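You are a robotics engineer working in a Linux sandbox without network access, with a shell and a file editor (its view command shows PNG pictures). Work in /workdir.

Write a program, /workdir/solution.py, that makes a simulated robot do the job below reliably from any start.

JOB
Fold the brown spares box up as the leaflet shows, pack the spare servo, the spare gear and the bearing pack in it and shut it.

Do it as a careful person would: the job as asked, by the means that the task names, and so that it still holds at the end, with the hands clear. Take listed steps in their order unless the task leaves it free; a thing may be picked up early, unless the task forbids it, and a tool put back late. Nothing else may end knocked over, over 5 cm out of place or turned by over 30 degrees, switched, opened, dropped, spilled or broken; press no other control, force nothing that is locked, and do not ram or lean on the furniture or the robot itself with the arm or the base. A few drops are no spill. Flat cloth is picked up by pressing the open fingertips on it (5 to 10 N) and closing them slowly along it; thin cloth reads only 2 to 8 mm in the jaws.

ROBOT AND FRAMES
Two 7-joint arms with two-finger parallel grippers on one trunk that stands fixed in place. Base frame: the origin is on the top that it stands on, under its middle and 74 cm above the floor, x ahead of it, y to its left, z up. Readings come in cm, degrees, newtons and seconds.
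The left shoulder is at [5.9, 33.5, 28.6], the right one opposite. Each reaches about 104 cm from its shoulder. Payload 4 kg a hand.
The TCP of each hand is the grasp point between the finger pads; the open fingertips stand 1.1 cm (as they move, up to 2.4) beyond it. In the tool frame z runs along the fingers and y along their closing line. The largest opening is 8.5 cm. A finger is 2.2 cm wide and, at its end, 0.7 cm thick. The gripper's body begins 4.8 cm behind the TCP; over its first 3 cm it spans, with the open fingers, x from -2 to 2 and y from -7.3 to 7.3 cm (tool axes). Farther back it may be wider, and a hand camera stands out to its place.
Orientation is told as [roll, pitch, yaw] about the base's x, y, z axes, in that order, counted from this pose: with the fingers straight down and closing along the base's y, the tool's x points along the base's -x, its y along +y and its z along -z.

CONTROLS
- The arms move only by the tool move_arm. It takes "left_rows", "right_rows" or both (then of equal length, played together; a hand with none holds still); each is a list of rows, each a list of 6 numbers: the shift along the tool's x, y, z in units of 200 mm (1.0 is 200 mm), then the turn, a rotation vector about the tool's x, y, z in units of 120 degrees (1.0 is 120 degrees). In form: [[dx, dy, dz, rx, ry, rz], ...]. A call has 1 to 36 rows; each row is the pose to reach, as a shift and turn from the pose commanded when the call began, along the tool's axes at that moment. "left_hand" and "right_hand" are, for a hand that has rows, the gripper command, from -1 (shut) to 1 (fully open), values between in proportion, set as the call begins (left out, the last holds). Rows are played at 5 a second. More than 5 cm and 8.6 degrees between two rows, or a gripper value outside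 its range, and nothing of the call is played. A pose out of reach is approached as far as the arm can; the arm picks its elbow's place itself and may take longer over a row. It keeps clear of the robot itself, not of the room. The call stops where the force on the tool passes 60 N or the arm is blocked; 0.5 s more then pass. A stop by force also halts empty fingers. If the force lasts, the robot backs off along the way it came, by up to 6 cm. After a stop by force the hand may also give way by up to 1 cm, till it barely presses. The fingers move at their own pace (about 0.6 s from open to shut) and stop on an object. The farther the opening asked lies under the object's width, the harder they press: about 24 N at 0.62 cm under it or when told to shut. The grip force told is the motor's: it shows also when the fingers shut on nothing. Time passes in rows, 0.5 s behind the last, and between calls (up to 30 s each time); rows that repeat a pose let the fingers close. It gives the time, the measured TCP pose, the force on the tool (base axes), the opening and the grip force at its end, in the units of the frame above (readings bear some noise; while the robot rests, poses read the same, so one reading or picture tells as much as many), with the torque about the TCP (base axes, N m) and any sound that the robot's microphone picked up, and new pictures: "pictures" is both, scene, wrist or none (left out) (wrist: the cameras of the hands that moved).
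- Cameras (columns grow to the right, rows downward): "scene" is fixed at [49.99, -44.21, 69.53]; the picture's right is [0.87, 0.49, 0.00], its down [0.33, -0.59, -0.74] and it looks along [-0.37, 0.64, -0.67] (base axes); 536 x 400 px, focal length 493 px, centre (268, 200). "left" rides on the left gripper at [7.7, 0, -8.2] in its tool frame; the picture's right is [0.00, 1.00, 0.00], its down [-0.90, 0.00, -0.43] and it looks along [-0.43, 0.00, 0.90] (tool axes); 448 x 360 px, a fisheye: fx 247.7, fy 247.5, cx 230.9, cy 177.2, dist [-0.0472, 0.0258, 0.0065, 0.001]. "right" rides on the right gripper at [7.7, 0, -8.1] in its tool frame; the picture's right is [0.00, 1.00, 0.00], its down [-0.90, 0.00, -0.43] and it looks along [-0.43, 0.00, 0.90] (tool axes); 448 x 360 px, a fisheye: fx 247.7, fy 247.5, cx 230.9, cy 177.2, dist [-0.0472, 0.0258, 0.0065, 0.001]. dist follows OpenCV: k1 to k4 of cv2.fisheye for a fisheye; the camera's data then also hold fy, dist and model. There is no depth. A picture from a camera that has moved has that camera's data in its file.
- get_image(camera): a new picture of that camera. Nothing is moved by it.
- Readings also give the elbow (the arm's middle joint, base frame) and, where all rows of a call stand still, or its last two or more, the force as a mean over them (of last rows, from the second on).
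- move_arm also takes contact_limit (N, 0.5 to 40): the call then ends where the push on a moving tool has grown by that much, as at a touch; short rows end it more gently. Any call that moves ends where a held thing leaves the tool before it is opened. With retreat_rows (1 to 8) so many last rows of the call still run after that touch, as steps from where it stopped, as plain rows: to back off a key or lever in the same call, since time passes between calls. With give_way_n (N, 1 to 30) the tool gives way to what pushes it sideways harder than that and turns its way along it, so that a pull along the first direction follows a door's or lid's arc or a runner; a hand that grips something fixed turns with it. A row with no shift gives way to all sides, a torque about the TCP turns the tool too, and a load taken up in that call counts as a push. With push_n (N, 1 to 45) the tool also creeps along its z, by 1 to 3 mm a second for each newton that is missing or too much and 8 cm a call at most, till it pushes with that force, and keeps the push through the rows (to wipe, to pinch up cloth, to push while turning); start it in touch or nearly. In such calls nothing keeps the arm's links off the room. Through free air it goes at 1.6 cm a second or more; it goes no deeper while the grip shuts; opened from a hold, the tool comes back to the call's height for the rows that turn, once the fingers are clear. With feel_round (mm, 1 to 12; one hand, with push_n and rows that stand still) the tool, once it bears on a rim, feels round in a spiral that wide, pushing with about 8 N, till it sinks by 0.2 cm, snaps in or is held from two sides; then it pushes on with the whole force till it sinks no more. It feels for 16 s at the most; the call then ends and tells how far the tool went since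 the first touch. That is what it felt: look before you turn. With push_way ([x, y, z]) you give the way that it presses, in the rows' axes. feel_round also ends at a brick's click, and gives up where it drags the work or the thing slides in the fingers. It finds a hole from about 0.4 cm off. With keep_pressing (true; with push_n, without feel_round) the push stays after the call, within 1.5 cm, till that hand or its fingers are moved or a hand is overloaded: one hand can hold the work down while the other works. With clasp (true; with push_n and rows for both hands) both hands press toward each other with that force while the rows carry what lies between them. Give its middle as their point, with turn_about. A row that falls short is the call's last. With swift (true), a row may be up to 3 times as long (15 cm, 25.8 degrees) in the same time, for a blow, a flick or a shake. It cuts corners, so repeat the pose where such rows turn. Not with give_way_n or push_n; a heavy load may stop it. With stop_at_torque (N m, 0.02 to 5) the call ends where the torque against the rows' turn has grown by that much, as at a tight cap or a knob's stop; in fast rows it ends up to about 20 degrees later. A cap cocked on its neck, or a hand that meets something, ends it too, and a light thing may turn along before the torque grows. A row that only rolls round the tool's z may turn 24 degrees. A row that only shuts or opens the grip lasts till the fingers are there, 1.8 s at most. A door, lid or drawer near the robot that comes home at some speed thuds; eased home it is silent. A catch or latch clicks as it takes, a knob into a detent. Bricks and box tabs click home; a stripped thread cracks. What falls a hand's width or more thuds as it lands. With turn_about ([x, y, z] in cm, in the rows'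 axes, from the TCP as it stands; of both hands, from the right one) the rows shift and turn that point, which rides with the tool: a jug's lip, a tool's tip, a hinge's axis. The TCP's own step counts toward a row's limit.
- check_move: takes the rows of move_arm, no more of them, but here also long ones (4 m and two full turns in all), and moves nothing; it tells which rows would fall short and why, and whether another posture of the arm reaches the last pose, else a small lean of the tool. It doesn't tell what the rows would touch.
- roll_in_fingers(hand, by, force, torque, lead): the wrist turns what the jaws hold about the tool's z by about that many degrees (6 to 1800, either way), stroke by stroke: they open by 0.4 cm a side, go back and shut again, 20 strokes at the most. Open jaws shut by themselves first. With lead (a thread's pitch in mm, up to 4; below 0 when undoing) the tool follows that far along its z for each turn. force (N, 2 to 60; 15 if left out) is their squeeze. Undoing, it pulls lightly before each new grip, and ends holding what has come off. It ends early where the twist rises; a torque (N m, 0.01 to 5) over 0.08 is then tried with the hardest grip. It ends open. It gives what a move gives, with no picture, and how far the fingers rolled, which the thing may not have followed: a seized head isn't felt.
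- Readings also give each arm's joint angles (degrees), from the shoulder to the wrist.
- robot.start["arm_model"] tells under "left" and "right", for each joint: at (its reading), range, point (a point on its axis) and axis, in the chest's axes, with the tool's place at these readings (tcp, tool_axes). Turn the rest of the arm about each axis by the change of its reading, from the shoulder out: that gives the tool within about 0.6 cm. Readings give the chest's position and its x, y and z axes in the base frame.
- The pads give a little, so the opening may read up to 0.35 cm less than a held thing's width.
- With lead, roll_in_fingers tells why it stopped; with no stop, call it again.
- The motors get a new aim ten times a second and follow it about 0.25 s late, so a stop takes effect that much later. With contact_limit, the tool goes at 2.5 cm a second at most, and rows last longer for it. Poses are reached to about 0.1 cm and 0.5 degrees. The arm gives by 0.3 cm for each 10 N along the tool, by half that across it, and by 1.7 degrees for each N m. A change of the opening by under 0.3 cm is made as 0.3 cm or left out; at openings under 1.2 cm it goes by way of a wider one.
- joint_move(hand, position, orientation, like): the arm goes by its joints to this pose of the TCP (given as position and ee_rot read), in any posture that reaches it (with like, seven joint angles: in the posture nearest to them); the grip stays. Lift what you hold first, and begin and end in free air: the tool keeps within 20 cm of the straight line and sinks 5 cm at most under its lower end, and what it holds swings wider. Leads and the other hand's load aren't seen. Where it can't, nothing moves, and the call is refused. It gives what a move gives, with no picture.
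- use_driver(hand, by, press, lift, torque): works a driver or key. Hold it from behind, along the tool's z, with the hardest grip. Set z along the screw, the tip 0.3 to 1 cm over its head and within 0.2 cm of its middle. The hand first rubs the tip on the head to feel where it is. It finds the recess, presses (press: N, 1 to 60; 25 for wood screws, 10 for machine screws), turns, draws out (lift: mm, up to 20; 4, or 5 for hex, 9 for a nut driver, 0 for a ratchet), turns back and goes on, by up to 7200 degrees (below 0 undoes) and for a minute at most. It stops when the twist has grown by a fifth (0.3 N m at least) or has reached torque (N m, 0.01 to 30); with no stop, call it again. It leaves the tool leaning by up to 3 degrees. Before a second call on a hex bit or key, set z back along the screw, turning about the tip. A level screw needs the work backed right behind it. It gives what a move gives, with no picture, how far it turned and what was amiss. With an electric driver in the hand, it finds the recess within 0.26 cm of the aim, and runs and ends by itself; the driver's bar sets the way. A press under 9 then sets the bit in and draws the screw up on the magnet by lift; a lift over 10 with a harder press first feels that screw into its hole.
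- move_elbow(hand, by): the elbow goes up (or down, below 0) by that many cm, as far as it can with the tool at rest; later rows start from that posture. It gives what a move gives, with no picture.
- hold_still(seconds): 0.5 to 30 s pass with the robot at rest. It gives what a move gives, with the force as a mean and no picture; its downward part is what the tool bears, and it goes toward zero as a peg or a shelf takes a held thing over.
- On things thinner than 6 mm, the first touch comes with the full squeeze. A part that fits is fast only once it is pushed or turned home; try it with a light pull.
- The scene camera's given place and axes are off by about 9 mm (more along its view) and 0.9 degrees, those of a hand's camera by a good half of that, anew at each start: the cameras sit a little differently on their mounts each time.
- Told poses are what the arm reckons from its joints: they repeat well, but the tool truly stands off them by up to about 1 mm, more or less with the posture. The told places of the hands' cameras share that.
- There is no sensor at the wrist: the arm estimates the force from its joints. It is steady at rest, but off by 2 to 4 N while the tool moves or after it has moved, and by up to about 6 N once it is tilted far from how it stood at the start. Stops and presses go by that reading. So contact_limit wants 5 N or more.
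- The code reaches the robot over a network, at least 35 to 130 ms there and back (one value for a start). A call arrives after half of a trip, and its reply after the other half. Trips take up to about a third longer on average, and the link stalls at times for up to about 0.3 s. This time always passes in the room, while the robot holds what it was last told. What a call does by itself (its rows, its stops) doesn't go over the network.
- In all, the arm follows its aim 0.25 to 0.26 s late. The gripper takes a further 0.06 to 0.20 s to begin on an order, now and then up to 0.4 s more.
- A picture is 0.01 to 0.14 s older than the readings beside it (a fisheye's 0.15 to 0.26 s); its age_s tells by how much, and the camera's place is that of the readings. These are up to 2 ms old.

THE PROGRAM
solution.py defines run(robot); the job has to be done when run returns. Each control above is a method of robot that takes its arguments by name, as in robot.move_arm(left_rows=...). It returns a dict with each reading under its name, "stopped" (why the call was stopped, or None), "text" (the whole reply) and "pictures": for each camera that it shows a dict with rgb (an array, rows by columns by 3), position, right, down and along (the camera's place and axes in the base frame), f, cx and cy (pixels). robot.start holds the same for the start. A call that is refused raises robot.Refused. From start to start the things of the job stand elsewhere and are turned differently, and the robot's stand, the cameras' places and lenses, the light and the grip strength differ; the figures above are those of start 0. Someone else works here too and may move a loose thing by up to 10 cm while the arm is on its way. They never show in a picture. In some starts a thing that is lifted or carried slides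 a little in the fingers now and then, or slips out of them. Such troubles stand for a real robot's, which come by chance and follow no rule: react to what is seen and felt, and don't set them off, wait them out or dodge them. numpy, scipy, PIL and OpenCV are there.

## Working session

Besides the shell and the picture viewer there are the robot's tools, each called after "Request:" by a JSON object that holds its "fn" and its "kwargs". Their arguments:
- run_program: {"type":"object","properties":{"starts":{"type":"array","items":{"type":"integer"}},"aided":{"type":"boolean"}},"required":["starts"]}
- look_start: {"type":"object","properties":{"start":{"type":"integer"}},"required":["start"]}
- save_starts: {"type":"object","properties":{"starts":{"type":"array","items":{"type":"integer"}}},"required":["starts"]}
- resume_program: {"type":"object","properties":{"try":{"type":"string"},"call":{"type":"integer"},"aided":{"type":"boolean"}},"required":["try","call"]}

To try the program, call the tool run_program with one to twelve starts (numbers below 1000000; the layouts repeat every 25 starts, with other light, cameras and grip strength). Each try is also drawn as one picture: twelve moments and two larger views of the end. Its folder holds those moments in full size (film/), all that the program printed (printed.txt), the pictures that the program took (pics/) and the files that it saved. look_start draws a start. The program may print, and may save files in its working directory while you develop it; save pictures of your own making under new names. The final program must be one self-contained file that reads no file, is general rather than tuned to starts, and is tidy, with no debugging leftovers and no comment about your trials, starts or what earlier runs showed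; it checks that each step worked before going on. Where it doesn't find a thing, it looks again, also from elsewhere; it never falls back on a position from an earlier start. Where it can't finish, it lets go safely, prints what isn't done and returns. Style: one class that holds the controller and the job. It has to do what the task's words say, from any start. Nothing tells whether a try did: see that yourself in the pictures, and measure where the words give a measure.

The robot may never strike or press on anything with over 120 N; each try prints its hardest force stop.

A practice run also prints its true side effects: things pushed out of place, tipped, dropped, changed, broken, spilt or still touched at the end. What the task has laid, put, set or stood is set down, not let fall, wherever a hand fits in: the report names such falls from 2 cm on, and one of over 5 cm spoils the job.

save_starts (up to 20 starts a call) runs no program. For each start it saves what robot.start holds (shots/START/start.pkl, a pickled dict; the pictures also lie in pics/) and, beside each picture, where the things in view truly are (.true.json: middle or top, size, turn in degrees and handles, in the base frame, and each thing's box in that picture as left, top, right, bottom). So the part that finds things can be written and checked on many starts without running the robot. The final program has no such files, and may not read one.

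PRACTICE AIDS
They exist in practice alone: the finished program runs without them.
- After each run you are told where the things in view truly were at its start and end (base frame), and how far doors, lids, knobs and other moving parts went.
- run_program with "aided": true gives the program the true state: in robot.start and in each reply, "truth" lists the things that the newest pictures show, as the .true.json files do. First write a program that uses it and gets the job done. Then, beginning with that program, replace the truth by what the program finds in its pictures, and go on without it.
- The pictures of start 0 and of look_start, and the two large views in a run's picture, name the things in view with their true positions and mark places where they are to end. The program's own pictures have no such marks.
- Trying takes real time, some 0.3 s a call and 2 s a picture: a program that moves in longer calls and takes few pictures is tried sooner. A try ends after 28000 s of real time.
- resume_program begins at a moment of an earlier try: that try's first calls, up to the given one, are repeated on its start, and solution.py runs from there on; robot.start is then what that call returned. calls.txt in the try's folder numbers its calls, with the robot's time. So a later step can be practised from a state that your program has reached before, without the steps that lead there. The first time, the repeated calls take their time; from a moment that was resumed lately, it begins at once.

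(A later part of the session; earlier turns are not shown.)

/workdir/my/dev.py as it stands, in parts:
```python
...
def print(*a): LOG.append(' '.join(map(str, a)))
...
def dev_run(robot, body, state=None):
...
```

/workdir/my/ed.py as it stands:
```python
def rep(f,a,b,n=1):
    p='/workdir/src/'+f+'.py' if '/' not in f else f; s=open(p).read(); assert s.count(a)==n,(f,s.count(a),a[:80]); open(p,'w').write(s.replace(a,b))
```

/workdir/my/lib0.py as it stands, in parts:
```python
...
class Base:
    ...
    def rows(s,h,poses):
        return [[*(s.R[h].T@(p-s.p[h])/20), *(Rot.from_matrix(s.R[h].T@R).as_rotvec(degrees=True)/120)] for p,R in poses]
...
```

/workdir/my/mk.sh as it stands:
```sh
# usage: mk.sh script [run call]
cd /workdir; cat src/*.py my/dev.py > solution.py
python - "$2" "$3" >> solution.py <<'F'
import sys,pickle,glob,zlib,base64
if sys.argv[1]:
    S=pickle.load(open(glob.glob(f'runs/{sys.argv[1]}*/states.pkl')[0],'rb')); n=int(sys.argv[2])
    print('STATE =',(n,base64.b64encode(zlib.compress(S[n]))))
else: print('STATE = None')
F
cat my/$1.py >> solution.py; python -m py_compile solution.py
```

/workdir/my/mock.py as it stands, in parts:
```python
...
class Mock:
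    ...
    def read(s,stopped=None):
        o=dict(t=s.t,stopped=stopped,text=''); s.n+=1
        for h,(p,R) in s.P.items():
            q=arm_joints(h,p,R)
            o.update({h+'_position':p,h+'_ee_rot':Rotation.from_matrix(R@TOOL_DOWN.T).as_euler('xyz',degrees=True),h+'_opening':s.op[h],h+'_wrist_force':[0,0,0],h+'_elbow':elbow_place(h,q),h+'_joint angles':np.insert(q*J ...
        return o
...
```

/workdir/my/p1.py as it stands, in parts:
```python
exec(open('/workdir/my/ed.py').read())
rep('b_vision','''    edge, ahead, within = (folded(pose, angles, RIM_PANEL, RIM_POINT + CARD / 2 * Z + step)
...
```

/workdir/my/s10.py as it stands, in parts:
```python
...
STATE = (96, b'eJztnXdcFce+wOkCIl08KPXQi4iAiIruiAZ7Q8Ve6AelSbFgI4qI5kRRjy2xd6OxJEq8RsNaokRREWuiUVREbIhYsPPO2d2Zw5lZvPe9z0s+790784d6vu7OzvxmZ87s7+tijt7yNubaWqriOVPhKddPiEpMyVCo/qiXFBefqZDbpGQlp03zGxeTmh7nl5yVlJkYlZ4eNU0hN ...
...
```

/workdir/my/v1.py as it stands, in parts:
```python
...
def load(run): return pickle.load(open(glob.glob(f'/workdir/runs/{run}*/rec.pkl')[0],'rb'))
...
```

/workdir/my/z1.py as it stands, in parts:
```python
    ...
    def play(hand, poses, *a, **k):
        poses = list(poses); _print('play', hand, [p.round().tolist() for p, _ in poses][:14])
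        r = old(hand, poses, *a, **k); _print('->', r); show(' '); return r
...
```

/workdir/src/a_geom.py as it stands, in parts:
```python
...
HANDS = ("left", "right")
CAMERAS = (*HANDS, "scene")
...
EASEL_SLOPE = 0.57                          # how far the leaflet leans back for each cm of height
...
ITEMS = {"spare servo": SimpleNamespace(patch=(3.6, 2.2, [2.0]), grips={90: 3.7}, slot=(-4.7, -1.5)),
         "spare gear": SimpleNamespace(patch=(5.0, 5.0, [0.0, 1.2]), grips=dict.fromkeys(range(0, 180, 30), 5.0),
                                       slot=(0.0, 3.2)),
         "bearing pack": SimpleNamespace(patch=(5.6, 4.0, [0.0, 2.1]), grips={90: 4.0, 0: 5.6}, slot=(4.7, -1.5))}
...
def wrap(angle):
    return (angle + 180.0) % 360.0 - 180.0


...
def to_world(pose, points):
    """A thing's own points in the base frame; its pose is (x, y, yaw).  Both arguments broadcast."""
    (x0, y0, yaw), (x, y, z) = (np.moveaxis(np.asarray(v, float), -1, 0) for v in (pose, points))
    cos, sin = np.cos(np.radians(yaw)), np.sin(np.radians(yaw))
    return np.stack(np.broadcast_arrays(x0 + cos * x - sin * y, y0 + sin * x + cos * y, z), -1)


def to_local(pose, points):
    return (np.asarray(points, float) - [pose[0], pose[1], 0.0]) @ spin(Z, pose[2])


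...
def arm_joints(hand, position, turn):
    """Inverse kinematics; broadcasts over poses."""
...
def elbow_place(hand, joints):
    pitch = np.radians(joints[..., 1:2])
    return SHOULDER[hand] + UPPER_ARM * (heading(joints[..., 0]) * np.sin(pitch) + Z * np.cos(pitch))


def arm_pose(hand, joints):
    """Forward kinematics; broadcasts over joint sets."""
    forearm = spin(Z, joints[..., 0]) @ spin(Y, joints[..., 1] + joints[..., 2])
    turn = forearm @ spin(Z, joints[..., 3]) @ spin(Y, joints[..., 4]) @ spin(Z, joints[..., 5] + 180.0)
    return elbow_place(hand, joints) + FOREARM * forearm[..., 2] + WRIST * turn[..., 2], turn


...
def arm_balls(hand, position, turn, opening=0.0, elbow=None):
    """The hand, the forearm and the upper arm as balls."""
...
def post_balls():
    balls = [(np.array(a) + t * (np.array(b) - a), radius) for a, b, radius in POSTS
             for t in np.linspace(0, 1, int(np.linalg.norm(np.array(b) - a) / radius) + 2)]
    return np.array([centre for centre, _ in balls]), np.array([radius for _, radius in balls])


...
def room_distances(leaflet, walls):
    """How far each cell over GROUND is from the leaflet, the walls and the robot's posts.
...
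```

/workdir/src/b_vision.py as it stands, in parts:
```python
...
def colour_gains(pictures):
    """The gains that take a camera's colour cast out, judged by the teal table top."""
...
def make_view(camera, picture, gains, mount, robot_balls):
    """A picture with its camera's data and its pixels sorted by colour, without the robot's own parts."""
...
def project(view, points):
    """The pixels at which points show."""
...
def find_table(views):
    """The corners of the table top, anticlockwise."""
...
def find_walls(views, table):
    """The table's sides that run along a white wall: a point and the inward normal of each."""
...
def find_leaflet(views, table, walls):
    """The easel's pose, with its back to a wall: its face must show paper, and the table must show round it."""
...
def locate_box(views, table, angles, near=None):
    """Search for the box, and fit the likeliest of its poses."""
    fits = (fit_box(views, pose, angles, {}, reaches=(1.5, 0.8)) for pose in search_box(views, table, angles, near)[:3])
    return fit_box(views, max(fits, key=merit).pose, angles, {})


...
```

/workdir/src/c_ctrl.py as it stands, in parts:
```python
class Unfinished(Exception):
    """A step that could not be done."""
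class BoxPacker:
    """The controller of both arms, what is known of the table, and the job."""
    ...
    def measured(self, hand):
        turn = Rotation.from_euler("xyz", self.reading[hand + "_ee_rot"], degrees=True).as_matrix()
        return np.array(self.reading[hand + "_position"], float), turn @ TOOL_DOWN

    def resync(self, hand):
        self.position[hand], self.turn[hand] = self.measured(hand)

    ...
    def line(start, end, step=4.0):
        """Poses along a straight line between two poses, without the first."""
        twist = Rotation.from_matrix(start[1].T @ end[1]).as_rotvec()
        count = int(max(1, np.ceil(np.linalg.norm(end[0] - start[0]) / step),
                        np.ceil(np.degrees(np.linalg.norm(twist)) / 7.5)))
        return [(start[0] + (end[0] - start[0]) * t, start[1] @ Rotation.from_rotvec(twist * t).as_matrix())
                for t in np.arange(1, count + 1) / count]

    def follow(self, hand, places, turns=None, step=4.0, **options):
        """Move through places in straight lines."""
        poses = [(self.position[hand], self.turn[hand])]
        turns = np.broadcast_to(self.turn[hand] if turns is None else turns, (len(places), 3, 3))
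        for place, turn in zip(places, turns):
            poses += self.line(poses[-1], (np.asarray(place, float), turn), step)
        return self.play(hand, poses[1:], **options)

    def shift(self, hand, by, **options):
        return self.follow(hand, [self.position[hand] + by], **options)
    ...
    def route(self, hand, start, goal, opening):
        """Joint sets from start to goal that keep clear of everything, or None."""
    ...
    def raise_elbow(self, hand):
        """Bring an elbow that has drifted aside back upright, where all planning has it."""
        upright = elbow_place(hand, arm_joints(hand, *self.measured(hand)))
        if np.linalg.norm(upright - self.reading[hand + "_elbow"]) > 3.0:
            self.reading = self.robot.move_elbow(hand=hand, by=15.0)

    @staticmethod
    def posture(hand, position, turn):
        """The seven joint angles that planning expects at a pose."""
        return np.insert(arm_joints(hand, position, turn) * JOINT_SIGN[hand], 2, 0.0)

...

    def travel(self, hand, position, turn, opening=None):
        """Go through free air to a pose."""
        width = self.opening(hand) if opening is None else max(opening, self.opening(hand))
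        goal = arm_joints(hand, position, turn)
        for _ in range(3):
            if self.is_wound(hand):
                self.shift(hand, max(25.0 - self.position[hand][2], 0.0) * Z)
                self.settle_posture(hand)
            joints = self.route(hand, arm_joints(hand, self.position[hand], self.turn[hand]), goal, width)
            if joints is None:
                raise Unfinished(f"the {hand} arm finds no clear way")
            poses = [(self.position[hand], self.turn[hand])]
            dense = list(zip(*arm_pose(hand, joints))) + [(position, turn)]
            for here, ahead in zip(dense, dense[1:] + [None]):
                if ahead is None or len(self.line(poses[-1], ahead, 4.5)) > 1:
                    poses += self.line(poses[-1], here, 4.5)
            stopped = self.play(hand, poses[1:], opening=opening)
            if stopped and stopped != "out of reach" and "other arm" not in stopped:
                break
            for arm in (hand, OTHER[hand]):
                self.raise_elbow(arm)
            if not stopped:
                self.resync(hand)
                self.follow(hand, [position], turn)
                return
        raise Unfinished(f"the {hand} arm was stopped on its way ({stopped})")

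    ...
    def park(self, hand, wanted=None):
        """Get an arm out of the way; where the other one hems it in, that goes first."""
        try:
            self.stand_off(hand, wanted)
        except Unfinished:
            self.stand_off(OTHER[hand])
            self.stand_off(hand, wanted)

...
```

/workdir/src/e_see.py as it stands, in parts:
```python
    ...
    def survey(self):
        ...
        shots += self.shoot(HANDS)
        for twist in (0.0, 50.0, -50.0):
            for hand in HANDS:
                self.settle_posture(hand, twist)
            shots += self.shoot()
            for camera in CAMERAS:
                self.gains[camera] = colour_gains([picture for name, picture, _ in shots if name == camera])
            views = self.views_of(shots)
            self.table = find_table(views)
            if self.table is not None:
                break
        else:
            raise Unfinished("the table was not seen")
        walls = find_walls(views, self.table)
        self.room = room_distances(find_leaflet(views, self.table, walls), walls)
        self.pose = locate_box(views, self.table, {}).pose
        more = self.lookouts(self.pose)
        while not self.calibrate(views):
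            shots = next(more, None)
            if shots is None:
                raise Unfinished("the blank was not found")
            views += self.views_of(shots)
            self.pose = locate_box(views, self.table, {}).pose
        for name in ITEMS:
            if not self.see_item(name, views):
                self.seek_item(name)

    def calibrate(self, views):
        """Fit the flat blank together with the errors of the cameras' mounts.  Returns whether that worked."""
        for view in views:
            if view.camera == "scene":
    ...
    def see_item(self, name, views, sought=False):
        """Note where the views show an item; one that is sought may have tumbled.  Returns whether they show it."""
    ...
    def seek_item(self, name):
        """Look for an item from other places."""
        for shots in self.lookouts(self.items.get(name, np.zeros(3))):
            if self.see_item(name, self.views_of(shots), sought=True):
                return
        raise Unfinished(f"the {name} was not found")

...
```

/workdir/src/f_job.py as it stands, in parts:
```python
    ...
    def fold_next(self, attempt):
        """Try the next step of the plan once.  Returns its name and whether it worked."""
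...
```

```bash
cd /workdir && sed -n 1,183p src/b_vision.py; cat my/w1.py | head -60
```

```text
# --------------------------------------------------------------------------------------- vision
def chroma(rgb):
    """Brightness, and the shares of red over green and of green over blue."""
    light = rgb.sum(-1) + 20.0
    return light, (rgb[..., 0] - rgb[..., 1]) / light, (rgb[..., 1] - rgb[..., 2]) / light


def colour_gains(pictures):
    """The gains that take a camera's colour cast out, judged by the teal table top."""
    rgb = np.concatenate([picture["rgb"].reshape(-1, 3) for picture in pictures]).astype(float)
    light, warm, yellow = chroma(rgb)
    teal = (warm < -0.07) & (yellow > -0.03) & (yellow < 0.08) & (light > 120)
    if teal.sum() < 2000:
        return np.ones(3)
    gains = TABLE_COLOUR / np.median(rgb[teal], 0)
    return (gains / gains[1]) ** [0.5, 1.0, 1.0]


def make_view(camera, picture, gains, mount, robot_balls):
    """A picture with its camera's data and its pixels sorted by colour, without the robot's own parts."""
    rgb = cv2.GaussianBlur((picture["rgb"] * gains).astype(np.float32), (0, 0), 0.7)
    view = SimpleNamespace(
        camera=camera, mount=mount, redness=rgb[..., 0] - rgb[..., 1], size=np.array(rgb.shape[1::-1]),
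        position=np.array(picture["position"], float), axes=np.array([picture[k] for k in ("right", "down", "along")]),
        focal=np.array([picture["f"], picture.get("fy", picture["f"])]),
        centre=np.array([picture["cx"], picture["cy"]]),
        dist=np.array(picture["dist"]) if picture.get("model") == "fisheye" else None)
    hidden = np.zeros(rgb.shape[:2], np.uint8)
    for centre, radius in zip(*robot_balls):
        sight = centre - view.position
        if sight @ view.axes[2] > 0.3 * np.linalg.norm(sight) and np.linalg.norm(sight) > 1.5 * radius:
            across = unit(np.cross(sight, view.axes[0]))
            rim = centre + 1.1 * radius * spin(unit(sight), np.arange(0.0, 360.0, 30.0)) @ across
            cv2.fillConvexPoly(hidden, np.clip(project(view, rim), -2e3, 2e3).astype(np.int32), 1)
    view.hidden = hidden > 0
    light, warm, yellow = chroma(rgb)
    colours = {"card": (warm > 0.03) & (warm < 0.17) & (yellow > 0.06) & (yellow < 0.19) & (light > 90),
               "paper": (warm > -0.02) & (warm < 0.12) & (yellow > 0.0) & (yellow < 0.18) & (light > 200)}
    view.colours = {name: mask & ~view.hidden for name, mask in colours.items()}
    view.colours.update({"table": (warm < -0.04) & (yellow > -0.01) & (yellow < 0.07) & (light > 70),
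                         "spare servo": (yellow < -0.03) & (warm < 0.01) & (light > 130),
                         "spare gear": (warm > 0.2) & (yellow < 0.12) & (light > 70),
                         "bearing pack": (yellow > 0.21) & (warm > 0.02) & (warm < 0.25) & (light > 110),
                         "grey": (warm < 0.08) & ((warm > -0.025) & (yellow < 0.055) | (light < 125)) & ~view.hidden})
    # Card and robot in deep shade take on the items' hues, but not as vividly.
    view.vivid = {"spare servo": (light > 185) & (warm < -0.012), "spare gear": warm > 0.25,
                  "bearing pack": yellow > 0.245}
    view.shade = np.log(light)
    return view


def camera_frame(view):
    """The camera's place and axes, with the error of its mount taken out."""
    turn = Rotation.from_rotvec(view.mount[3:], degrees=True).as_matrix()
    return view.position + view.mount[:3] @ view.axes, turn @ view.axes


def lens_stretch(dist, angle):
    return 1.0 + angle ** 2 * np.polyval(dist[::-1], angle ** 2)


def project(view, points):
    """The pixels at which points show."""
    position, axes = camera_frame(view)
    local = (points - position) @ axes.T
    if view.dist is None:
        scale = 1.0 / np.maximum(local[..., 2], 1e-3)
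    else:
        radius = np.maximum(np.hypot(local[..., 0], local[..., 1]), 1e-9)
        angle = np.minimum(np.arctan2(radius, local[..., 2]), 1.4)
        scale = angle * lens_stretch(view.dist, angle) / radius
    return view.centre + view.focal * local[..., :2] * scale[..., None]


def unproject(view, pixels, height):
    """Where the rays of pixels meet a level plane; far away if they do not."""
    position, axes = camera_frame(view)
    flat = (pixels - view.centre) / view.focal
    depth = np.ones(flat.shape[:-1])
    if view.dist is not None:
        angle = radius = np.maximum(np.linalg.norm(flat, axis=-1), 1e-9)
        for _ in range(5):
            angle = radius / lens_stretch(view.dist, angle)
        depth = radius / np.tan(angle)
    rays = np.concatenate([flat, depth[..., None]], -1) @ axes
    return position + rays * ((height - position[2]) / np.minimum(rays[..., 2], -1e-3))[..., None]


def sample(image, pixels):
    """An image's values at pixels; zero outside it."""
    pixels = np.clip(pixels, -9.0, 9e3)
    return map_coordinates(image.astype(np.float32), [pixels[..., 1], pixels[..., 0]], order=1)


def inside(polygon, points):
    """How far points lie inside a convex, anticlockwise polygon."""
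    along = unit(np.roll(polygon, -1, 0) - polygon)
    offset = points[..., None, :2] - polygon
    return (along[:, 0] * offset[..., 1] - along[:, 1] * offset[..., 0]).min(-1)


def find_table(views):
    """The corners of the table top, anticlockwise."""
    bare = np.zeros(GROUND.shape[:2], np.uint8)
    for view in views:
        seen = cv2.erode(view.colours["table"].astype(np.uint8), np.ones((3, 3), np.uint8))
        near = np.linalg.norm(GROUND - view.position, axis=-1) < 2.5 * view.position[2]
        bare |= (sample(seen, project(view, GROUND)) > 0.9) & near
    bare = cv2.morphologyEx(bare, cv2.MORPH_OPEN, np.ones((5, 5), np.uint8))
    count, labels, stats, _ = cv2.connectedComponentsWithStats(bare)
    large = [n for n in range(1, count) if stats[n, cv2.CC_STAT_AREA] > 200]
    if not large:
        return None
    corners = cv2.boxPoints(cv2.minAreaRect(GROUND[np.isin(labels, large)][:, :2].astype(np.float32))).astype(float)
    return corners if inside(corners, corners.mean(0)) > 0 else corners[::-1]


def over_table(view, table):
    """The pixels that would show the table if nothing stood on it."""
    return inside(table, unproject(view, np.stack(np.meshgrid(*map(np.arange, view.size)), -1), 0.0)) > 1.0


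def search(views, evidence, points, weights, allowed, yaws):
    """Slide a set of weighted points over the table.  Returns poses that the evidence favours, best first."""
    rows, columns = np.nonzero(allowed)
    low, high = np.array([rows.min(), columns.min()]), np.array([rows.max(), columns.max()]) + 1
    reach = int(np.linalg.norm(points[:, :2], axis=1).max()) + 2
    ground = GROUND[0, 0] + np.stack(np.meshgrid(*[np.arange(a - reach, b + reach) for a, b in zip(low, high)], [0.0],
                                                 indexing="ij"), -1)[:, :, 0]
    levels = np.round(points[:, 2])
    maps = {}
    for z in np.unique(levels):
        votes = np.array([sample(image, project(view, ground + z * Z)) for view, image in zip(views, evidence)])
        maps[z] = votes.sum(0) / ((np.abs(votes) > 0.2).sum(0, dtype=np.float32) + 0.5)
    barred = np.where(allowed[low[0]:high[0], low[1]:high[1]], 0.0, -np.inf).astype(np.float32)
    peaks = []
    for yaw in yaws:
        score = barred.copy()
        for (i, j), z, weight in zip(np.round(points @ spin(Z, yaw).T)[:, :2].astype(int) + reach, levels, weights):
            score += np.float32(weight) * maps[z][i:i + score.shape[0], j:j + score.shape[1]]
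        cell = np.unravel_index(np.argmax(score), score.shape)
        peaks.append((score[cell], np.array([*GROUND[tuple(low + cell)][:2], yaw])))
    poses = []
    for _, pose in sorted(peaks, key=lambda peak: -peak[0]):
        if all(abs(wrap(pose[2] - other[2])) > 20 for other in poses):
            poses.append(pose)
    return poses


def find_walls(views, table):
    """The table's sides that run along a white wall: a point and the inward normal of each."""
    walls = []
    for a, b in zip(table, np.roll(table, -1, 0)):
        inward = np.cross(Z, unit(np.append(b - a, 0.0)))
        points = np.linspace([*a, 0.0], [*b, 0.0], 30) - 4.0 * inward + np.array([1.0, 4.0, 7.0])[:, None, None] * Z
        white, seen = 0.0, 1.0
        for view in (view for view in views if view.camera in HANDS):
            pixels = project(view, points)
            white += sample(view.colours["paper"] & ~view.colours["card"], pixels).sum()
            seen += sample(~view.hidden, pixels).sum()
        if white > 0.45 * seen:
            walls.append((np.append(a, 0.0), inward))
    return walls


def find_leaflet(views, table, walls):
    """The easel's pose, with its back to a wall: its face must show paper, and the table must show round it."""
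    face = [(x, EASEL_SLOPE * z - 9.65, z) for x in np.linspace(-20, 20, 9) for z in (1, 4, 10, 18, 25)]
    beside = [(x, EASEL_SLOPE * z - 9.65, z) for x in (-22.5, 22.5) for z in (1, 4, 10, 18)]
    before = [(x, -11.0, 0) for x in np.linspace(-20, 20, 9)]
    evidence = []
    for view in views:
        white = (view.colours["paper"] & ~view.colours["card"]).astype(np.uint8)
        printed = cv2.morphologyEx(white, cv2.MORPH_CLOSE, np.ones((25, 25), np.uint8)) & view.colours["card"]
        evidence.append((white | printed) * (0.5 + 0.5 * over_table(view, table)) - view.colours["table"] * 4.0)
    weights = [1.0] * len(face) + [-0.25] * len(beside + before)
    yaws = [yaw for yaw in range(-180, 180, 2)
            if not walls or any(heading(yaw - 90.0) @ inward > 0.75 for _, inward in walls)]
    return search(views, evidence, np.array(face + beside + before), weights, inside(table, GROUND) > 8, yaws)[0]


exec(open('/workdir/my/v1.py').read().split("if __name__")[0])
R=load('098_start46')
r=R[4]; V=views(r); p,A=r['truth']
r['shots']=r['shots'][2:]; draw(r,V[2:],[(p,{**r['prior'][1],**A})],z=2.5); print(V[2].position,V[2].focal, V[2].axes[2])
```

```bash
cd /workdir && cat runs/105_start218/pics/012_left.json | head -c 900; echo; ls shots | tr '\n' ' '; ls shots/100 shots/100/pics; cat > my/w5.py <<'F'
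import glob,json,pickle,sys,re,os
src=''.join(open(f).read() for f in sorted(glob.glob('/workdir/src/*.py'))); exec(src)
CAM=np.array([[0,1,0],[-0.902,0,-0.432],[-0.432,0,0.902]])
def pic(f):
    d=json.load(open(f[:-4]+'.json')); d['rgb']=cv2.imread(f)[...,::-1]; return d
def hand_of(p):
    A=np.array([p[k] for k in('right','down','along')]); R=A.T@CAM; u,_,v=np.linalg.svd(R); R=u@v
    return np.array(p['position'])-R@[7.7,0,-8.15],R
def survey_views(d):
    fs=sorted(glob.glob(d+'/pics/*.png'))[:8]; P=[(f[-9:-4].strip('_0123456789'),pic(f)) for f in fs]
    P=[({'ight':'right'}.get(c,c),p) for c,p in P]
    shots=[]
    for grp in (P[:3],P[3:5],P[5:8]):
        B=[post_balls()]+[arm_balls(c,*hand_of(p),8.5) for c,p in grp if c!='scene']
        balls=[np.concatenate(x) for x in zip(*B)]
        shots+=[(c,p,balls) for c,p in grp]
    G={c:colour_gains([p for n,p,_ in shots if n==c]) for c in CAMERAS}
    return [make_view(c,p,G[c],np.zeros(6),b) for c,p,b in shots],shots
F
python - <<'F'
import glob,json
for s in sorted(glob.glob('/workdir/shots/*')):
    for f in glob.glob(s+'/pics/*.true.json'):
        T=json.load(open(f)); T=T if isinstance(T,list) else T.get('things',T)
        for t in T:
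            if t['name']=='box leaflet': print(s[-3:],int(s.split('/')[-1])%25,t['centre'],t['yaw'],t.get('size')); break
        else: continue
        break
F
```

```text
{"position": [44.17, 4.25, 52.03], "right": [-0.6018, -0.7986, 0.0016], "down": [-0.7192, 0.5428, 0.4338], "along": [-0.3473, 0.2598, -0.901], "f": 247.7, "cx": 230.9, "cy": 177.2, "fy": 247.5, "dist": [-0.0472, 0.0258, 0.0065, 0.001], "model": "fisheye", "age_s": 0.249}
0 1 10 100 101 102 103 104 105 106 107 108 109 11 110 111 112 113 114 115 117 118 119 12 120 121 122 123 124 125 126 127 128 129 13 130 131 132 133 134 135 136 137 138 14 140 141 142 143 144 145 146 147 148 149 15 150 151 152 153 154 155 156 157 158 159 16 17 18 19 2 20 21 22 23 24 3 4 5 6 7 8 9 shots/100:
pics
start.pkl

shots/100/pics:
000_left.json
000_left.png
000_left.true.json
000_right.json
000_right.png
000_right.true.json
000_scene.json
000_scene.png
000_scene.true.json
s/1 1 [46.6, -17.8, 13.3] -85.0 [42.0, 19.3, 26.5]
/10 10 [39.0, -23.3, 13.3] -107.0 [42.0, 19.3, 26.5]
101 1 [46.6, -17.8, 13.3] -85.0 [42.0, 19.3, 26.5]
102 2 [43.7, 15.2, 13.3] -103.0 [42.0, 19.3, 26.5]
105 5 [50.0, -18.7, 13.3] -93.0 [42.0, 19.3, 26.5]
106 6 [43.7, -11.5, 13.3] -75.0 [42.0, 19.3, 26.5]
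/11 11 [43.5, 1.6, 13.3] -103.0 [42.0, 19.3, 26.5]
110 10 [39.0, -23.3, 13.3] -107.0 [42.0, 19.3, 26.5]
111 11 [43.5, 1.6, 13.3] -103.0 [42.0, 19.3, 26.5]
114 14 [31.8, 1.8, 13.3] -149.0 [42.0, 19.3, 26.5]
118 18 [44.3, -25.4, 13.3] -98.0 [42.0, 19.3, 26.5]
120 20 [41.6, -22.0, 13.3] -103.0 [42.0, 19.3, 26.5]
123 23 [41.9, 5.5, 13.3] -88.0 [42.0, 19.3, 26.5]
126 1 [46.6, -17.8, 13.3] -85.0 [42.0, 19.3, 26.5]
127 2 [43.7, 15.2, 13.3] -103.0 [42.0, 19.3, 26.5]
130 5 [50.0, -18.7, 13.3] -93.0 [42.0, 19.3, 26.5]
131 6 [43.7, -11.5, 13.3] -75.0 [42.0, 19.3, 26.5]
135 10 [39.0, -23.3, 13.3] -107.0 [42.0, 19.3, 26.5]
136 11 [43.5, 1.6, 13.3] -103.0 [42.0, 19.3, 26.5]
/14 14 [31.5, 2.3, 13.3] -155.0 [42.0, 19.3, 26.5]
141 16 [31.6, -3.4, 13.3] -150.0 [42.0, 19.3, 26.5]
143 18 [44.4, -25.4, 13.3] -98.0 [42.0, 19.3, 26.5]
145 20 [41.5, -22.0, 13.3] -103.0 [42.0, 19.3, 26.5]
148 23 [41.9, 5.5, 13.3] -88.0 [42.0, 19.3, 26.5]
151 1 [46.6, -17.8, 13.3] -85.0 [42.0, 19.3, 26.5]
152 2 [43.7, 15.3, 13.3] -103.0 [42.0, 19.3, 26.5]
155 5 [50.0, -18.7, 13.3] -93.0 [42.0, 19.3, 26.5]
156 6 [43.7, -11.5, 13.3] -75.0 [42.0, 19.3, 26.5]
/16 16 [31.6, -3.4, 13.3] -150.0 [42.0, 19.3, 26.5]
/18 18 [44.4, -25.4, 13.3] -98.0 [42.0, 19.3, 26.5]
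s/2 2 [43.7, 15.2, 13.3] -103.0 [42.0, 19.3, 26.5]
/20 20 [41.5, -22.0, 13.3] -103.0 [42.0, 19.3, 26.5]
/23 23 [41.9, 5.5, 13.3] -88.0 [42.0, 19.3, 26.5]
s/5 5 [50.0, -18.7, 13.3] -93.0 [42.0, 19.3, 26.5]
s/6 6 [43.7, -11.5, 13.3] -75.0 [42.0, 19.3, 26.5]
```

```bash
cd /workdir && cat > my/w6.py <<'F'
exec(open('/workdir/my/w5.py').read())
TR={1:(46.6,-17.8,-85),2:(43.7,15.2,-103),5:(50,-18.7,-93),6:(43.7,-11.5,-75),10:(39,-23.3,-107),11:(43.5,1.6,-103),14:(31.8,1.8,-149),16:(31.6,-3.4,-150),18:(44.3,-25.4,-98),20:(41.6,-22,-103),23:(41.9,5.5,-88)}
def runs():
    seen={}
    for d in sorted(glob.glob('/workdir/runs/*')):
        n=[os.path.basename(f)[:-4] for f in sorted(glob.glob(d+'/pics/*.png'))[:8]]
        if len(n)==8 and n[3].endswith('left') and n[4].endswith('right') and n[7].endswith('scene') and int(n[7][:3])<17: seen[int(d.split('start')[1])]=d
    return sorted(seen.items(),key=lambda x:(x[0]%25,x[0]))
if __name__=='__main__':
  import time
  for s,d in runs():
    V,_=survey_views(d); T=find_table(V); W=find_walls(V,T); t=time.time(); L=find_leaflet(V,T,W)
    e=''
    if s%25 in TR: tr=np.array(TR[s%25]); e=f'err {to_local(tr,L*[1,1,0])[:2].round(1)} {wrap(L[2]-tr[2]):.0f}'
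    print(s%25,s,L.round(1),e,'walls',[round(float(p@n)) for p,n in W],f'{time.time()-t:.1f}s',flush=True)
F
python my/w6.py 2>&1 | cut -c1-110
```

```text
0 0 [-20.  26.  96.]  walls [-38] 0.4s
0 25 [-21.  26.  98.]  walls [-40] 0.4s
1 1 [ 47. -18. -84.] err [0.2 0.4] 1 walls [-64] 0.4s
1 201 [ 47. -18. -84.] err [0.2 0.4] 1 walls [-63] 0.4s
2 2 [  44.   16. -102.] err [-0.8  0.1] 1 walls [-64] 0.4s
2 27 [  44.   16. -102.] err [-0.8  0.1] 1 walls [-63] 0.4s
2 202 [  45.   16. -102.] err [-1.1  1.1] 1 walls [-64] 0.4s
3 3 [-19.  30.  94.]  walls [-40] 0.4s
4 4 [-19. -32. 104.]  walls [-37] 0.4s
5 5 [ 51. -18. -92.] err [-0.8  1. ] 1 walls [-63] 0.3s
5 205 [ 51. -18. -92.] err [-0.8  1. ] 1 walls [-64] 0.4s
6 6 [ 44. -12. -74.] err [0.6 0.2] 1 walls [-64] 0.4s
6 206 [ 45. -11. -74.] err [-0.1  1.4] 1 walls [-65] 0.4s
7 7 [-21.  17.  78.]  walls [-36] 0.4s
8 8 [-12.  30.  82.]  walls [-27] 0.4s
8 33 [-13.  29.  84.]  walls [-29] 0.4s
8 208 [-26.  24.  60.]  walls [-36] 0.4s
9 9 [-16. -18.  92.]  walls [-28] 0.4s
10 10 [  42.  -25. -104.] err [0.7 3.4] 3 walls [-61] 0.4s
10 210 [  40.  -23. -106.] err [-0.6  0.9] 1 walls [-58] 0.4s
11 11 [  44.    1. -102.] err [0.5 0.6] 1 walls [-65] 0.4s
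11 36 [  44.    2. -102.] err [-0.5  0.4] 1 walls [-63] 0.3s
11 211 [  45.    1. -106.] err [0.2 1.6] -3 walls [-65] 0.4s
12 12 [-17. -29.  94.]  walls [-29] 0.3s
13 13 [-22.  16.  90.]  walls [-38] 0.4s
14 14 [  32.    2. -156.] err [-0.3 -0.1] -7 walls [-43] 0.4s
14 39 [  31.    1. -152.] err [1.1 0.3] -3 walls [-44] 0.4s
14 214 [  33.    2. -150.] err [-1.1  0.4] -1 walls [-44] 0.4s
15 15 [-17.  -4.  94.]  walls [-37] 0.3s
15 40 [-20.  -2.  92.]  walls [-39] 0.3s
16 16 [  32.   -4. -150.] err [-0.   0.7] 0 walls [-43] 0.5s
16 216 [  32.   -4. -150.] err [-0.   0.7] 0 walls [-44] 0.4s
17 17 [-10. -29.  90.]  walls [-33] 0.4s
17 42 [-12. -27.  80.]  walls [-31] 0.3s
18 18 [ 45. -25. -98.] err [-0.5  0.6] 0 walls [-64] 0.3s
18 43 [  45.  -26. -100.] err [0.5 0.8] -2 walls [-64] 0.3s
18 218 [ 49. -26. -98.] err [-0.1  4.7] 0 walls [-68] 0.3s
19 19 [-19.  28.  86.]  walls [-35] 0.4s
19 44 [-18.  28.  84.]  walls [-34] 0.4s
20 45 [  42.  -23. -100.] err [0.9 0.6] 3 walls [-65, -7] 0.4s
20 220 [  42.  -21. -102.] err [-1.1  0.2] 1 walls [-62] 0.4s
21 46 [-25.   9.  80.]  walls [-35] 0.4s
22 22 [-12. -31.  92.]  walls [-30] 0.4s
22 47 [-11. -31.  92.]  walls [-28] 0.4s
23 23 [ 42.   5. -88.] err [0.5 0.1] 0 walls [-63] 0.4s
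23 48 [ 43.   5. -88.] err [0.5 1.1] 0 walls [-63] 0.3s
23 223 [ 43.   6. -86.] err [-0.5  1.1] 2 walls [-64] 0.4s
24 49 [-19. -20.  88.]  walls [-34] 0.3s
```

```bash
cd /workdir && cat > my/w7.py <<'F'
exec(open('/workdir/my/w6.py').read().split("if __name__")[0])
R=dict(runs()); rows=[]
for s in map(int,sys.argv[1:]):
    V,S=survey_views(R[s]); T=find_table(V); W=find_walls(V,T); L=find_leaflet(V,T,W); ims=[]
    for k in (5,6,7):
        v=V[k]; im=S[k][1]['rgb'][...,::-1].copy(); m=im.copy()
        m[v.colours['table']]=(0,160,0); m[v.colours['paper']&~v.colours['card']]=(255,255,255); m[v.colours['card']]=(0,120,200); m[v.hidden]//=2
        for i in (im,m):
            F=np.array([(x,EASEL_SLOPE*z-9.65,z) for x,z in ((-21,0),(21,0),(21,26.5),(-21,26.5),(-21,0))])
            F=np.concatenate([np.linspace(a,b,12) for a,b in zip(F,F[1:])])
            for P,c in ((L,(0,0,255)),(TR.get(s%25),(255,0,0))):
                if P is not None: cv2.polylines(i,[project(v,to_world(P,F)).astype(np.int32)],0,c,1)
        ims.append(np.vstack([cv2.resize(im,(400,310)),cv2.resize(m,(400,310))]))
    rows.append(np.hstack(ims))
cv2.imwrite('/workdir/my/m.png',np.vstack(rows))
F
python my/w7.py 218 208
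```

```text
(no output)
```

View /workdir/my/m.png

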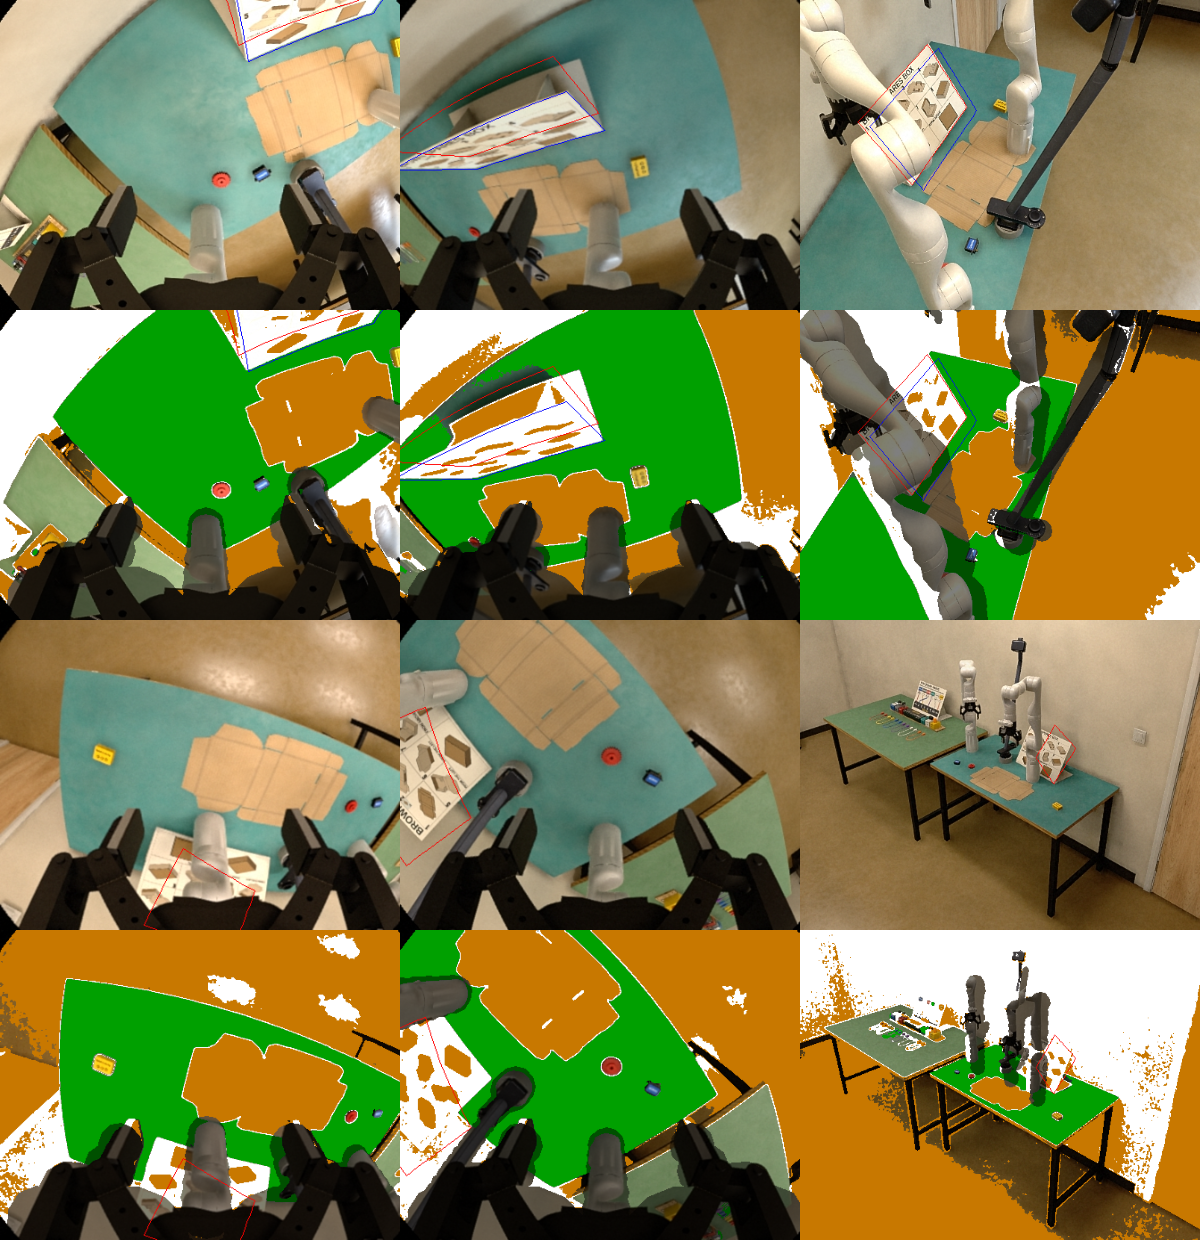

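```bash
cd /workdir && cat > my/w8.py <<'F'
exec(open('/workdir/my/w6.py').read().split("if __name__")[0])
import time
def f(s,L):
    if s%25 in TR: tr=np.array(TR[s%25]); return f'err {to_local(tr,L*[1,1,0])[:2].round(1)} {wrap(L[2]-tr[2]):.0f}'
    return str(L.round())
out={}
for s,d in runs():
    V,_=survey_views(d); T=find_table(V); W=find_walls(V,T); L=find_leaflet(V,T,W)
    b=BoxPacker.__new__(BoxPacker); b.mounts={c:np.zeros(6) for c in CAMERAS}; b.pose=locate_box(V,T,{}).pose; ok=b.calibrate(V)
    out[s]=(b.mounts,b.pose)
    T2=find_table(V); W2=find_walls(V,T2); L2=find_leaflet(V,T2,W2)
    print(s%25,s,ok,f(s,L),[round(float(p@n)) for p,n in W],'->',f(s,L2),[round(float(p@n)) for p,n in W2],flush=True)
pickle.dump(out,open('/workdir/my/cal.pkl','wb'))
F
timeout 570 python my/w8.py 2>&1 | cut -c1-120
```

```text
0 0 True [-20.  26.  96.] [-38] -> [-19.  27.  92.] [-37]
0 25 True [-21.  26.  98.] [-40] -> [-19.  27.  94.] [-37]
1 1 True err [0.2 0.4] 1 [-64] -> err [0.2 0.4] 1 [-63]
1 201 True err [0.2 0.4] 1 [-63] -> err [0.2 0.4] 1 [-63]
2 2 True err [-0.8  0.1] 1 [-64] -> err [0.1 0.3] 1 [-62]
2 27 True err [-0.8  0.1] 1 [-63] -> err [0.1 0.3] 1 [-63]
2 202 True err [-1.1  1.1] 1 [-64] -> err [0.1 0.3] 1 [-63]
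3 3 True [-19.  30.  94.] [-40] -> [-18.  31.  90.] [-38]
4 4 True [-19. -32. 104.] [-37] -> [-16. -32. 104.] [-32]
5 5 True err [-0.8  1. ] 1 [-63] -> err [0.3 0. ] 1 [-63]
5 205 True err [-0.8  1. ] 1 [-64] -> err [0.3 0. ] 1 [-63]
6 6 True err [0.6 0.2] 1 [-64] -> err [-0.4  0.4] 1 [-63]
6 206 True err [-0.1  1.4] 1 [-65] -> err [0.6 0.2] -1 [-63]
7 7 True [-21.  17.  78.] [-36] -> [-21.  17.  78.] [-37]
8 8 True [-12.  30.  82.] [-27] -> [-12.  29.  84.] [-27]
8 33 True [-13.  29.  84.] [-29] -> [-13.  29.  86.] [-28]
8 208 True [-26.  24.  60.] [-36] -> [-12.  29.  86.] [-27]
9 9 True [-16. -18.  92.] [-28] -> [-16. -18.  94.] [-27]
10 10 True err [0.7 3.4] 3 [-61] -> err [0.7 0.2] 1 [-58]
10 210 True err [-0.6  0.9] 1 [-58] -> err [0.7 0.2] -1 [-58]
11 11 True err [0.5 0.6] 1 [-65] -> err [-0.5  0.4] -1 [-63]
11 36 True err [-0.5  0.4] 1 [-63] -> err [-0.5  0.4] -1 [-62]
11 211 True err [0.2 1.6] -3 [-65] -> err [-0.5  0.4] -1 [-63]
12 12 False [-17. -29.  94.] [-29] -> [-17. -29.  94.] [-29]
13 13 True [-22.  16.  90.] [-38] -> [-21.  16.  90.] [-37]
14 14 True err [-0.3 -0.1] -7 [-43] -> err [-0.3 -0.1] -7 [-44]
14 39 True err [1.1 0.3] -3 [-44] -> err [0.2 0.8] -1 [-43]
14 214 True err [-1.1  0.4] -1 [-44] -> err [-0.3 -0.1] -1 [-43]
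15 15 True [-17.  -4.  94.] [-37] -> [-19.  -4.  94.] [-37]
15 40 True [-20.  -2.  92.] [-39] -> [-18.  -4.  94.] [-37]
16 16 True err [-0.   0.7] 0 [-43] -> err [0.8 0.2] 0 [-43]
16 216 True err [-0.   0.7] 0 [-44] -> err [-0.5 -0.1] 0 [-43]
17 17 True [-10. -29.  90.] [-33] -> [-10. -28.  90.] [-32]
17 42 True [-12. -27.  80.] [-31] -> [-11. -28.  90.] [-33]
18 18 True err [-0.5  0.6] 0 [-64] -> err [0.5 0.8] 2 [-63]
18 43 True err [0.5 0.8] -2 [-64] -> err [-0.5  0.6] 0 [-63]
18 218 True err [-0.1  4.7] 0 [-68] -> err [0.5 0.8] 2 [-63]
19 19 True [-19.  28.  86.] [-35] -> [-16.  28.  84.] [-32]
19 44 True [-18.  28.  84.] [-34] -> [-16.  28.  84.] [-32]
20 45 True err [0.9 0.6] 3 [-65, -7] -> err [-0.1  0.4] 1 [-63, -7]
20 220 True err [-1.1  0.2] 1 [-62] -> err [-0.1  0.4] 1 [-63]
21 46 True [-25.   9.  80.] [-35] -> [-23.   8.  88.] [-37]
22 22 True [-12. -31.  92.] [-30] -> [-11. -31.  90.] [-27]
22 47 True [-11. -31.  92.] [-28] -> [-11. -31.  90.] [-27]
23 23 True err [0.5 0.1] 0 [-63] -> err [-0.5  0.1] 0 [-62]
23 48 True err [0.5 1.1] 0 [-63] -> err [0.5 0.1] 2 [-62]
23 223 True err [-0.5  1.1] 2 [-64] -> err [-0.5  0.1] 0 [-63]
24 49 True [-19. -20.  88.] [-34] -> [-19. -20.  92.] [-32]
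```

```bash
cd /workdir && cp -r src my/src_105 && python - <<'F'
exec(open('/workdir/my/ed.py').read())
rep('e_see','''            self.table = find_table(views)
            if self.table is not None:
                break
        else:
            raise Unfinished("the table was not seen")
        walls = find_walls(views, self.table)
        self.room = room_distances(find_leaflet(views, self.table, walls), walls)
        self.pose = locate_box(views, self.table, {}).pose
''','''            if self.map_room(views):
                break
        else:
            raise Unfinished("the table was not seen")
        self.pose = locate_box(views, self.table, {}).pose
''')
rep('e_see','''            self.pose = locate_box(views, self.table, {}).pose
        for name in ITEMS:
            if not self.see_item(name, views):
                self.seek_item(name)
''','''            self.pose = locate_box(views, self.table, {}).pose
        self.map_room(views)                    # once more, now that the cameras' errors are known
        for name in ITEMS:
            if not self.see_item(name, views):
                self.seek_item(name)

    def map_room(self, views):
        """Note where the table, the walls and the leaflet are.  Returns whether the views show the table."""
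        table = find_table(views)
        if table is None:
            return False
        walls = find_walls(views, table)
        self.table, self.room = table, room_distances(find_leaflet(views, table, walls), walls)
        return True
''')
rep('c_ctrl','''            self.reading = self.robot.move_elbow(hand=hand, by=15.0)
''','''            self.reading = self.robot.move_elbow(hand=hand, by=15.0)
            self.resync(hand)
''')
rep('c_ctrl','''    def travel(self, hand, position, turn, opening=None):''','''    def trace(self, hand, joints, opening):
        """Run the hand along a route.  Returns why it stopped early, or None.

        The elbow drifts aside where the forearm rolls with the wrist nearly straight, so such stretches go in pieces.
        """
        roll = np.cumsum(np.abs(np.gradient(joints[:, 3])) * (joints[:, 4] < 45.0))
        for piece in np.split(joints, np.flatnonzero(np.diff(roll // 25.0)) + 1):
            self.raise_elbow(hand)
            poses = [(self.position[hand], self.turn[hand])]
            dense = list(zip(*arm_pose(hand, piece)))
            for here, ahead in zip(dense, dense[1:] + [None]):
                if ahead is None or len(self.line(poses[-1], ahead, 4.5)) > 1:
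                    poses += self.line(poses[-1], here, 4.5)
            stopped = self.play(hand, poses[1:], opening=opening)
            if stopped:
                return stopped
        return None

    def travel(self, hand, position, turn, opening=None):''')
rep('c_ctrl','''            poses = [(self.position[hand], self.turn[hand])]
            dense = list(zip(*arm_pose(hand, joints))) + [(position, turn)]
            for here, ahead in zip(dense, dense[1:] + [None]):
                if ahead is None or len(self.line(poses[-1], ahead, 4.5)) > 1:
                    poses += self.line(poses[-1], here, 4.5)
            stopped = self.play(hand, poses[1:], opening=opening)
            if stopped and''','''            stopped = self.trace(hand, joints, opening)
            if stopped and''')
F
cat > my/z2.py <<'F'
def body(s):
    def show(tag, h):
        r = s.reading; p, R = s.measured(h)
        print(tag, s.robot.n, h, np.round(r[h + '_joint angles']), 'plan', s.posture(h, p, R).round(), 'off %.0f' % np.linalg.norm(r[h + '_elbow'] - elbow_place(h, arm_joints(h, p, R))))
    old = s.raise_elbow
    def re(hand):
        n = s.robot.n; show('    pre', hand); old(hand)
        if s.robot.n > n: show('     up', hand)
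    s.raise_elbow = re
    s.fold_next(0)
    for h in HANDS: s.park(h)
def run(robot): dev_run(robot, body, STATE)
F
sh my/mk.sh z2 105_start205 384 && echo ok
```

```text
ok
```

Request:
{"fn": "resume_program", "kwargs": {"try": "105_start205", "call": 384, "aided": true}}

```text
start 205: the program ran to its end; ended at 761 s after 44 calls; force stops 0; side effects: none; picture: runs/107_start205/film.png
truly, at the start (base frame, cm): brown spares box middle [20.2, -8.5, 0.2], turned 166.0 degrees; spare servo middle [33.0, 15.0, 1.0], turned -37.0 degrees; brown spares box inside top [20.1, -8.6, 0.3], turned 166.0 degrees; spare gear middle [11.2, 24.6, 1.0], turned 98.0 degrees; bearing pack middle [23.4, -55.9, 1.1], turned 122.0 degrees; brown spares box left front ear middle [34.3, -1.4, 0.2], turned to -0.0 degrees (shut 90.0, open 0.0); box leaflet middle [50.0, -18.7, 13.3], turned -93.0 degrees; brown spares box left side middle [31.9, -11.4, 0.2], turned to 0.0 degrees (shut 90.0, open 0.0); brown spares box inner wall middle [23.9, 6.6, 0.2], turned to 0.0 degrees (shut 90.0, open 0.0); brown spares box left lid wing middle [26.1, -30.5, 0.2], turned to 0.0 degrees (shut 90.0, open 0.0); brown spares box wall top middle [23.2, 4.0, 0.2], turned to -0.0 degrees (shut 90.0, open 0.0); brown spares box front wall middle [22.6, 1.3, 0.2], turned to -0.0 degrees (shut 90.0, open 0.0); brown spares box left back ear middle [29.4, -21.1, 0.2], turned to 0.0 degrees (shut 90.0, open 0.0); brown spares box lid middle [15.4, -27.5, 0.2], turned to 0.0 degrees (shut 90.0, open 0.0); brown spares box lid flap middle [13.2, -36.4, 0.2], turned to 0.0 degrees (shut 90.0, open 0.0); brown spares box back wall middle [17.7, -18.3, 0.2], turned to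 -0.0 degrees (shut 90.0, open 0.0)
truly, at the end (base frame, cm): brown spares box middle [33.6, 15.9, 0.2], turned 122.0 degrees; spare servo middle [30.0, -26.2, 1.0], turned -63.0 degrees; brown spares box inside top [33.5, 15.8, 0.3], turned 122.0 degrees; spare gear middle [25.9, -45.9, 1.0], turned 99.0 degrees; bearing pack middle [23.4, -55.9, 1.1], turned 122.0 degrees; box leaflet middle [50.0, -18.7, 13.3], turned -93.0 degrees
truly, parts that move: brown spares box left front ear turns from 90 (shut) to 0 (open) degrees: -0 at the start, -10 to 156.8 on the way, 93.2 at the end; brown spares box left side turns from 90 (shut) to 0 (open) degrees: 0 at the start, 0 to 139.3 on the way, 83.3 at the end; brown spares box inner wall turns from 90 (shut) to 0 (open) degrees: 0 at the start, -2.4 to 118 on the way, 28.3 at the end; brown spares box left lid wing turns from 90 (shut) to 0 (open) degrees: 0 at the start, 0 to 0.1 on the way, 0.1 at the end; brown spares box wall top turns from 90 (shut) to 0 (open) degrees: -0 at the start, -0 to 17.6 on the way, 5.4 at the end; brown spares box front wall turns from 90 (shut) to 0 (open) degrees: -0 at the start, -0.1 to 90 on the way, 49.6 at the end; brown spares box left back ear turns from 90 (shut) to 0 (open) degrees: 0 at the start, -10 to 157.6 on the way, 93.5 at the end; brown spares box lid turns from 90 (shut) to 0 (open) degrees: 0 at the start, -0.1 to 0.5 on the way, 0 at the end
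FINISHED
```

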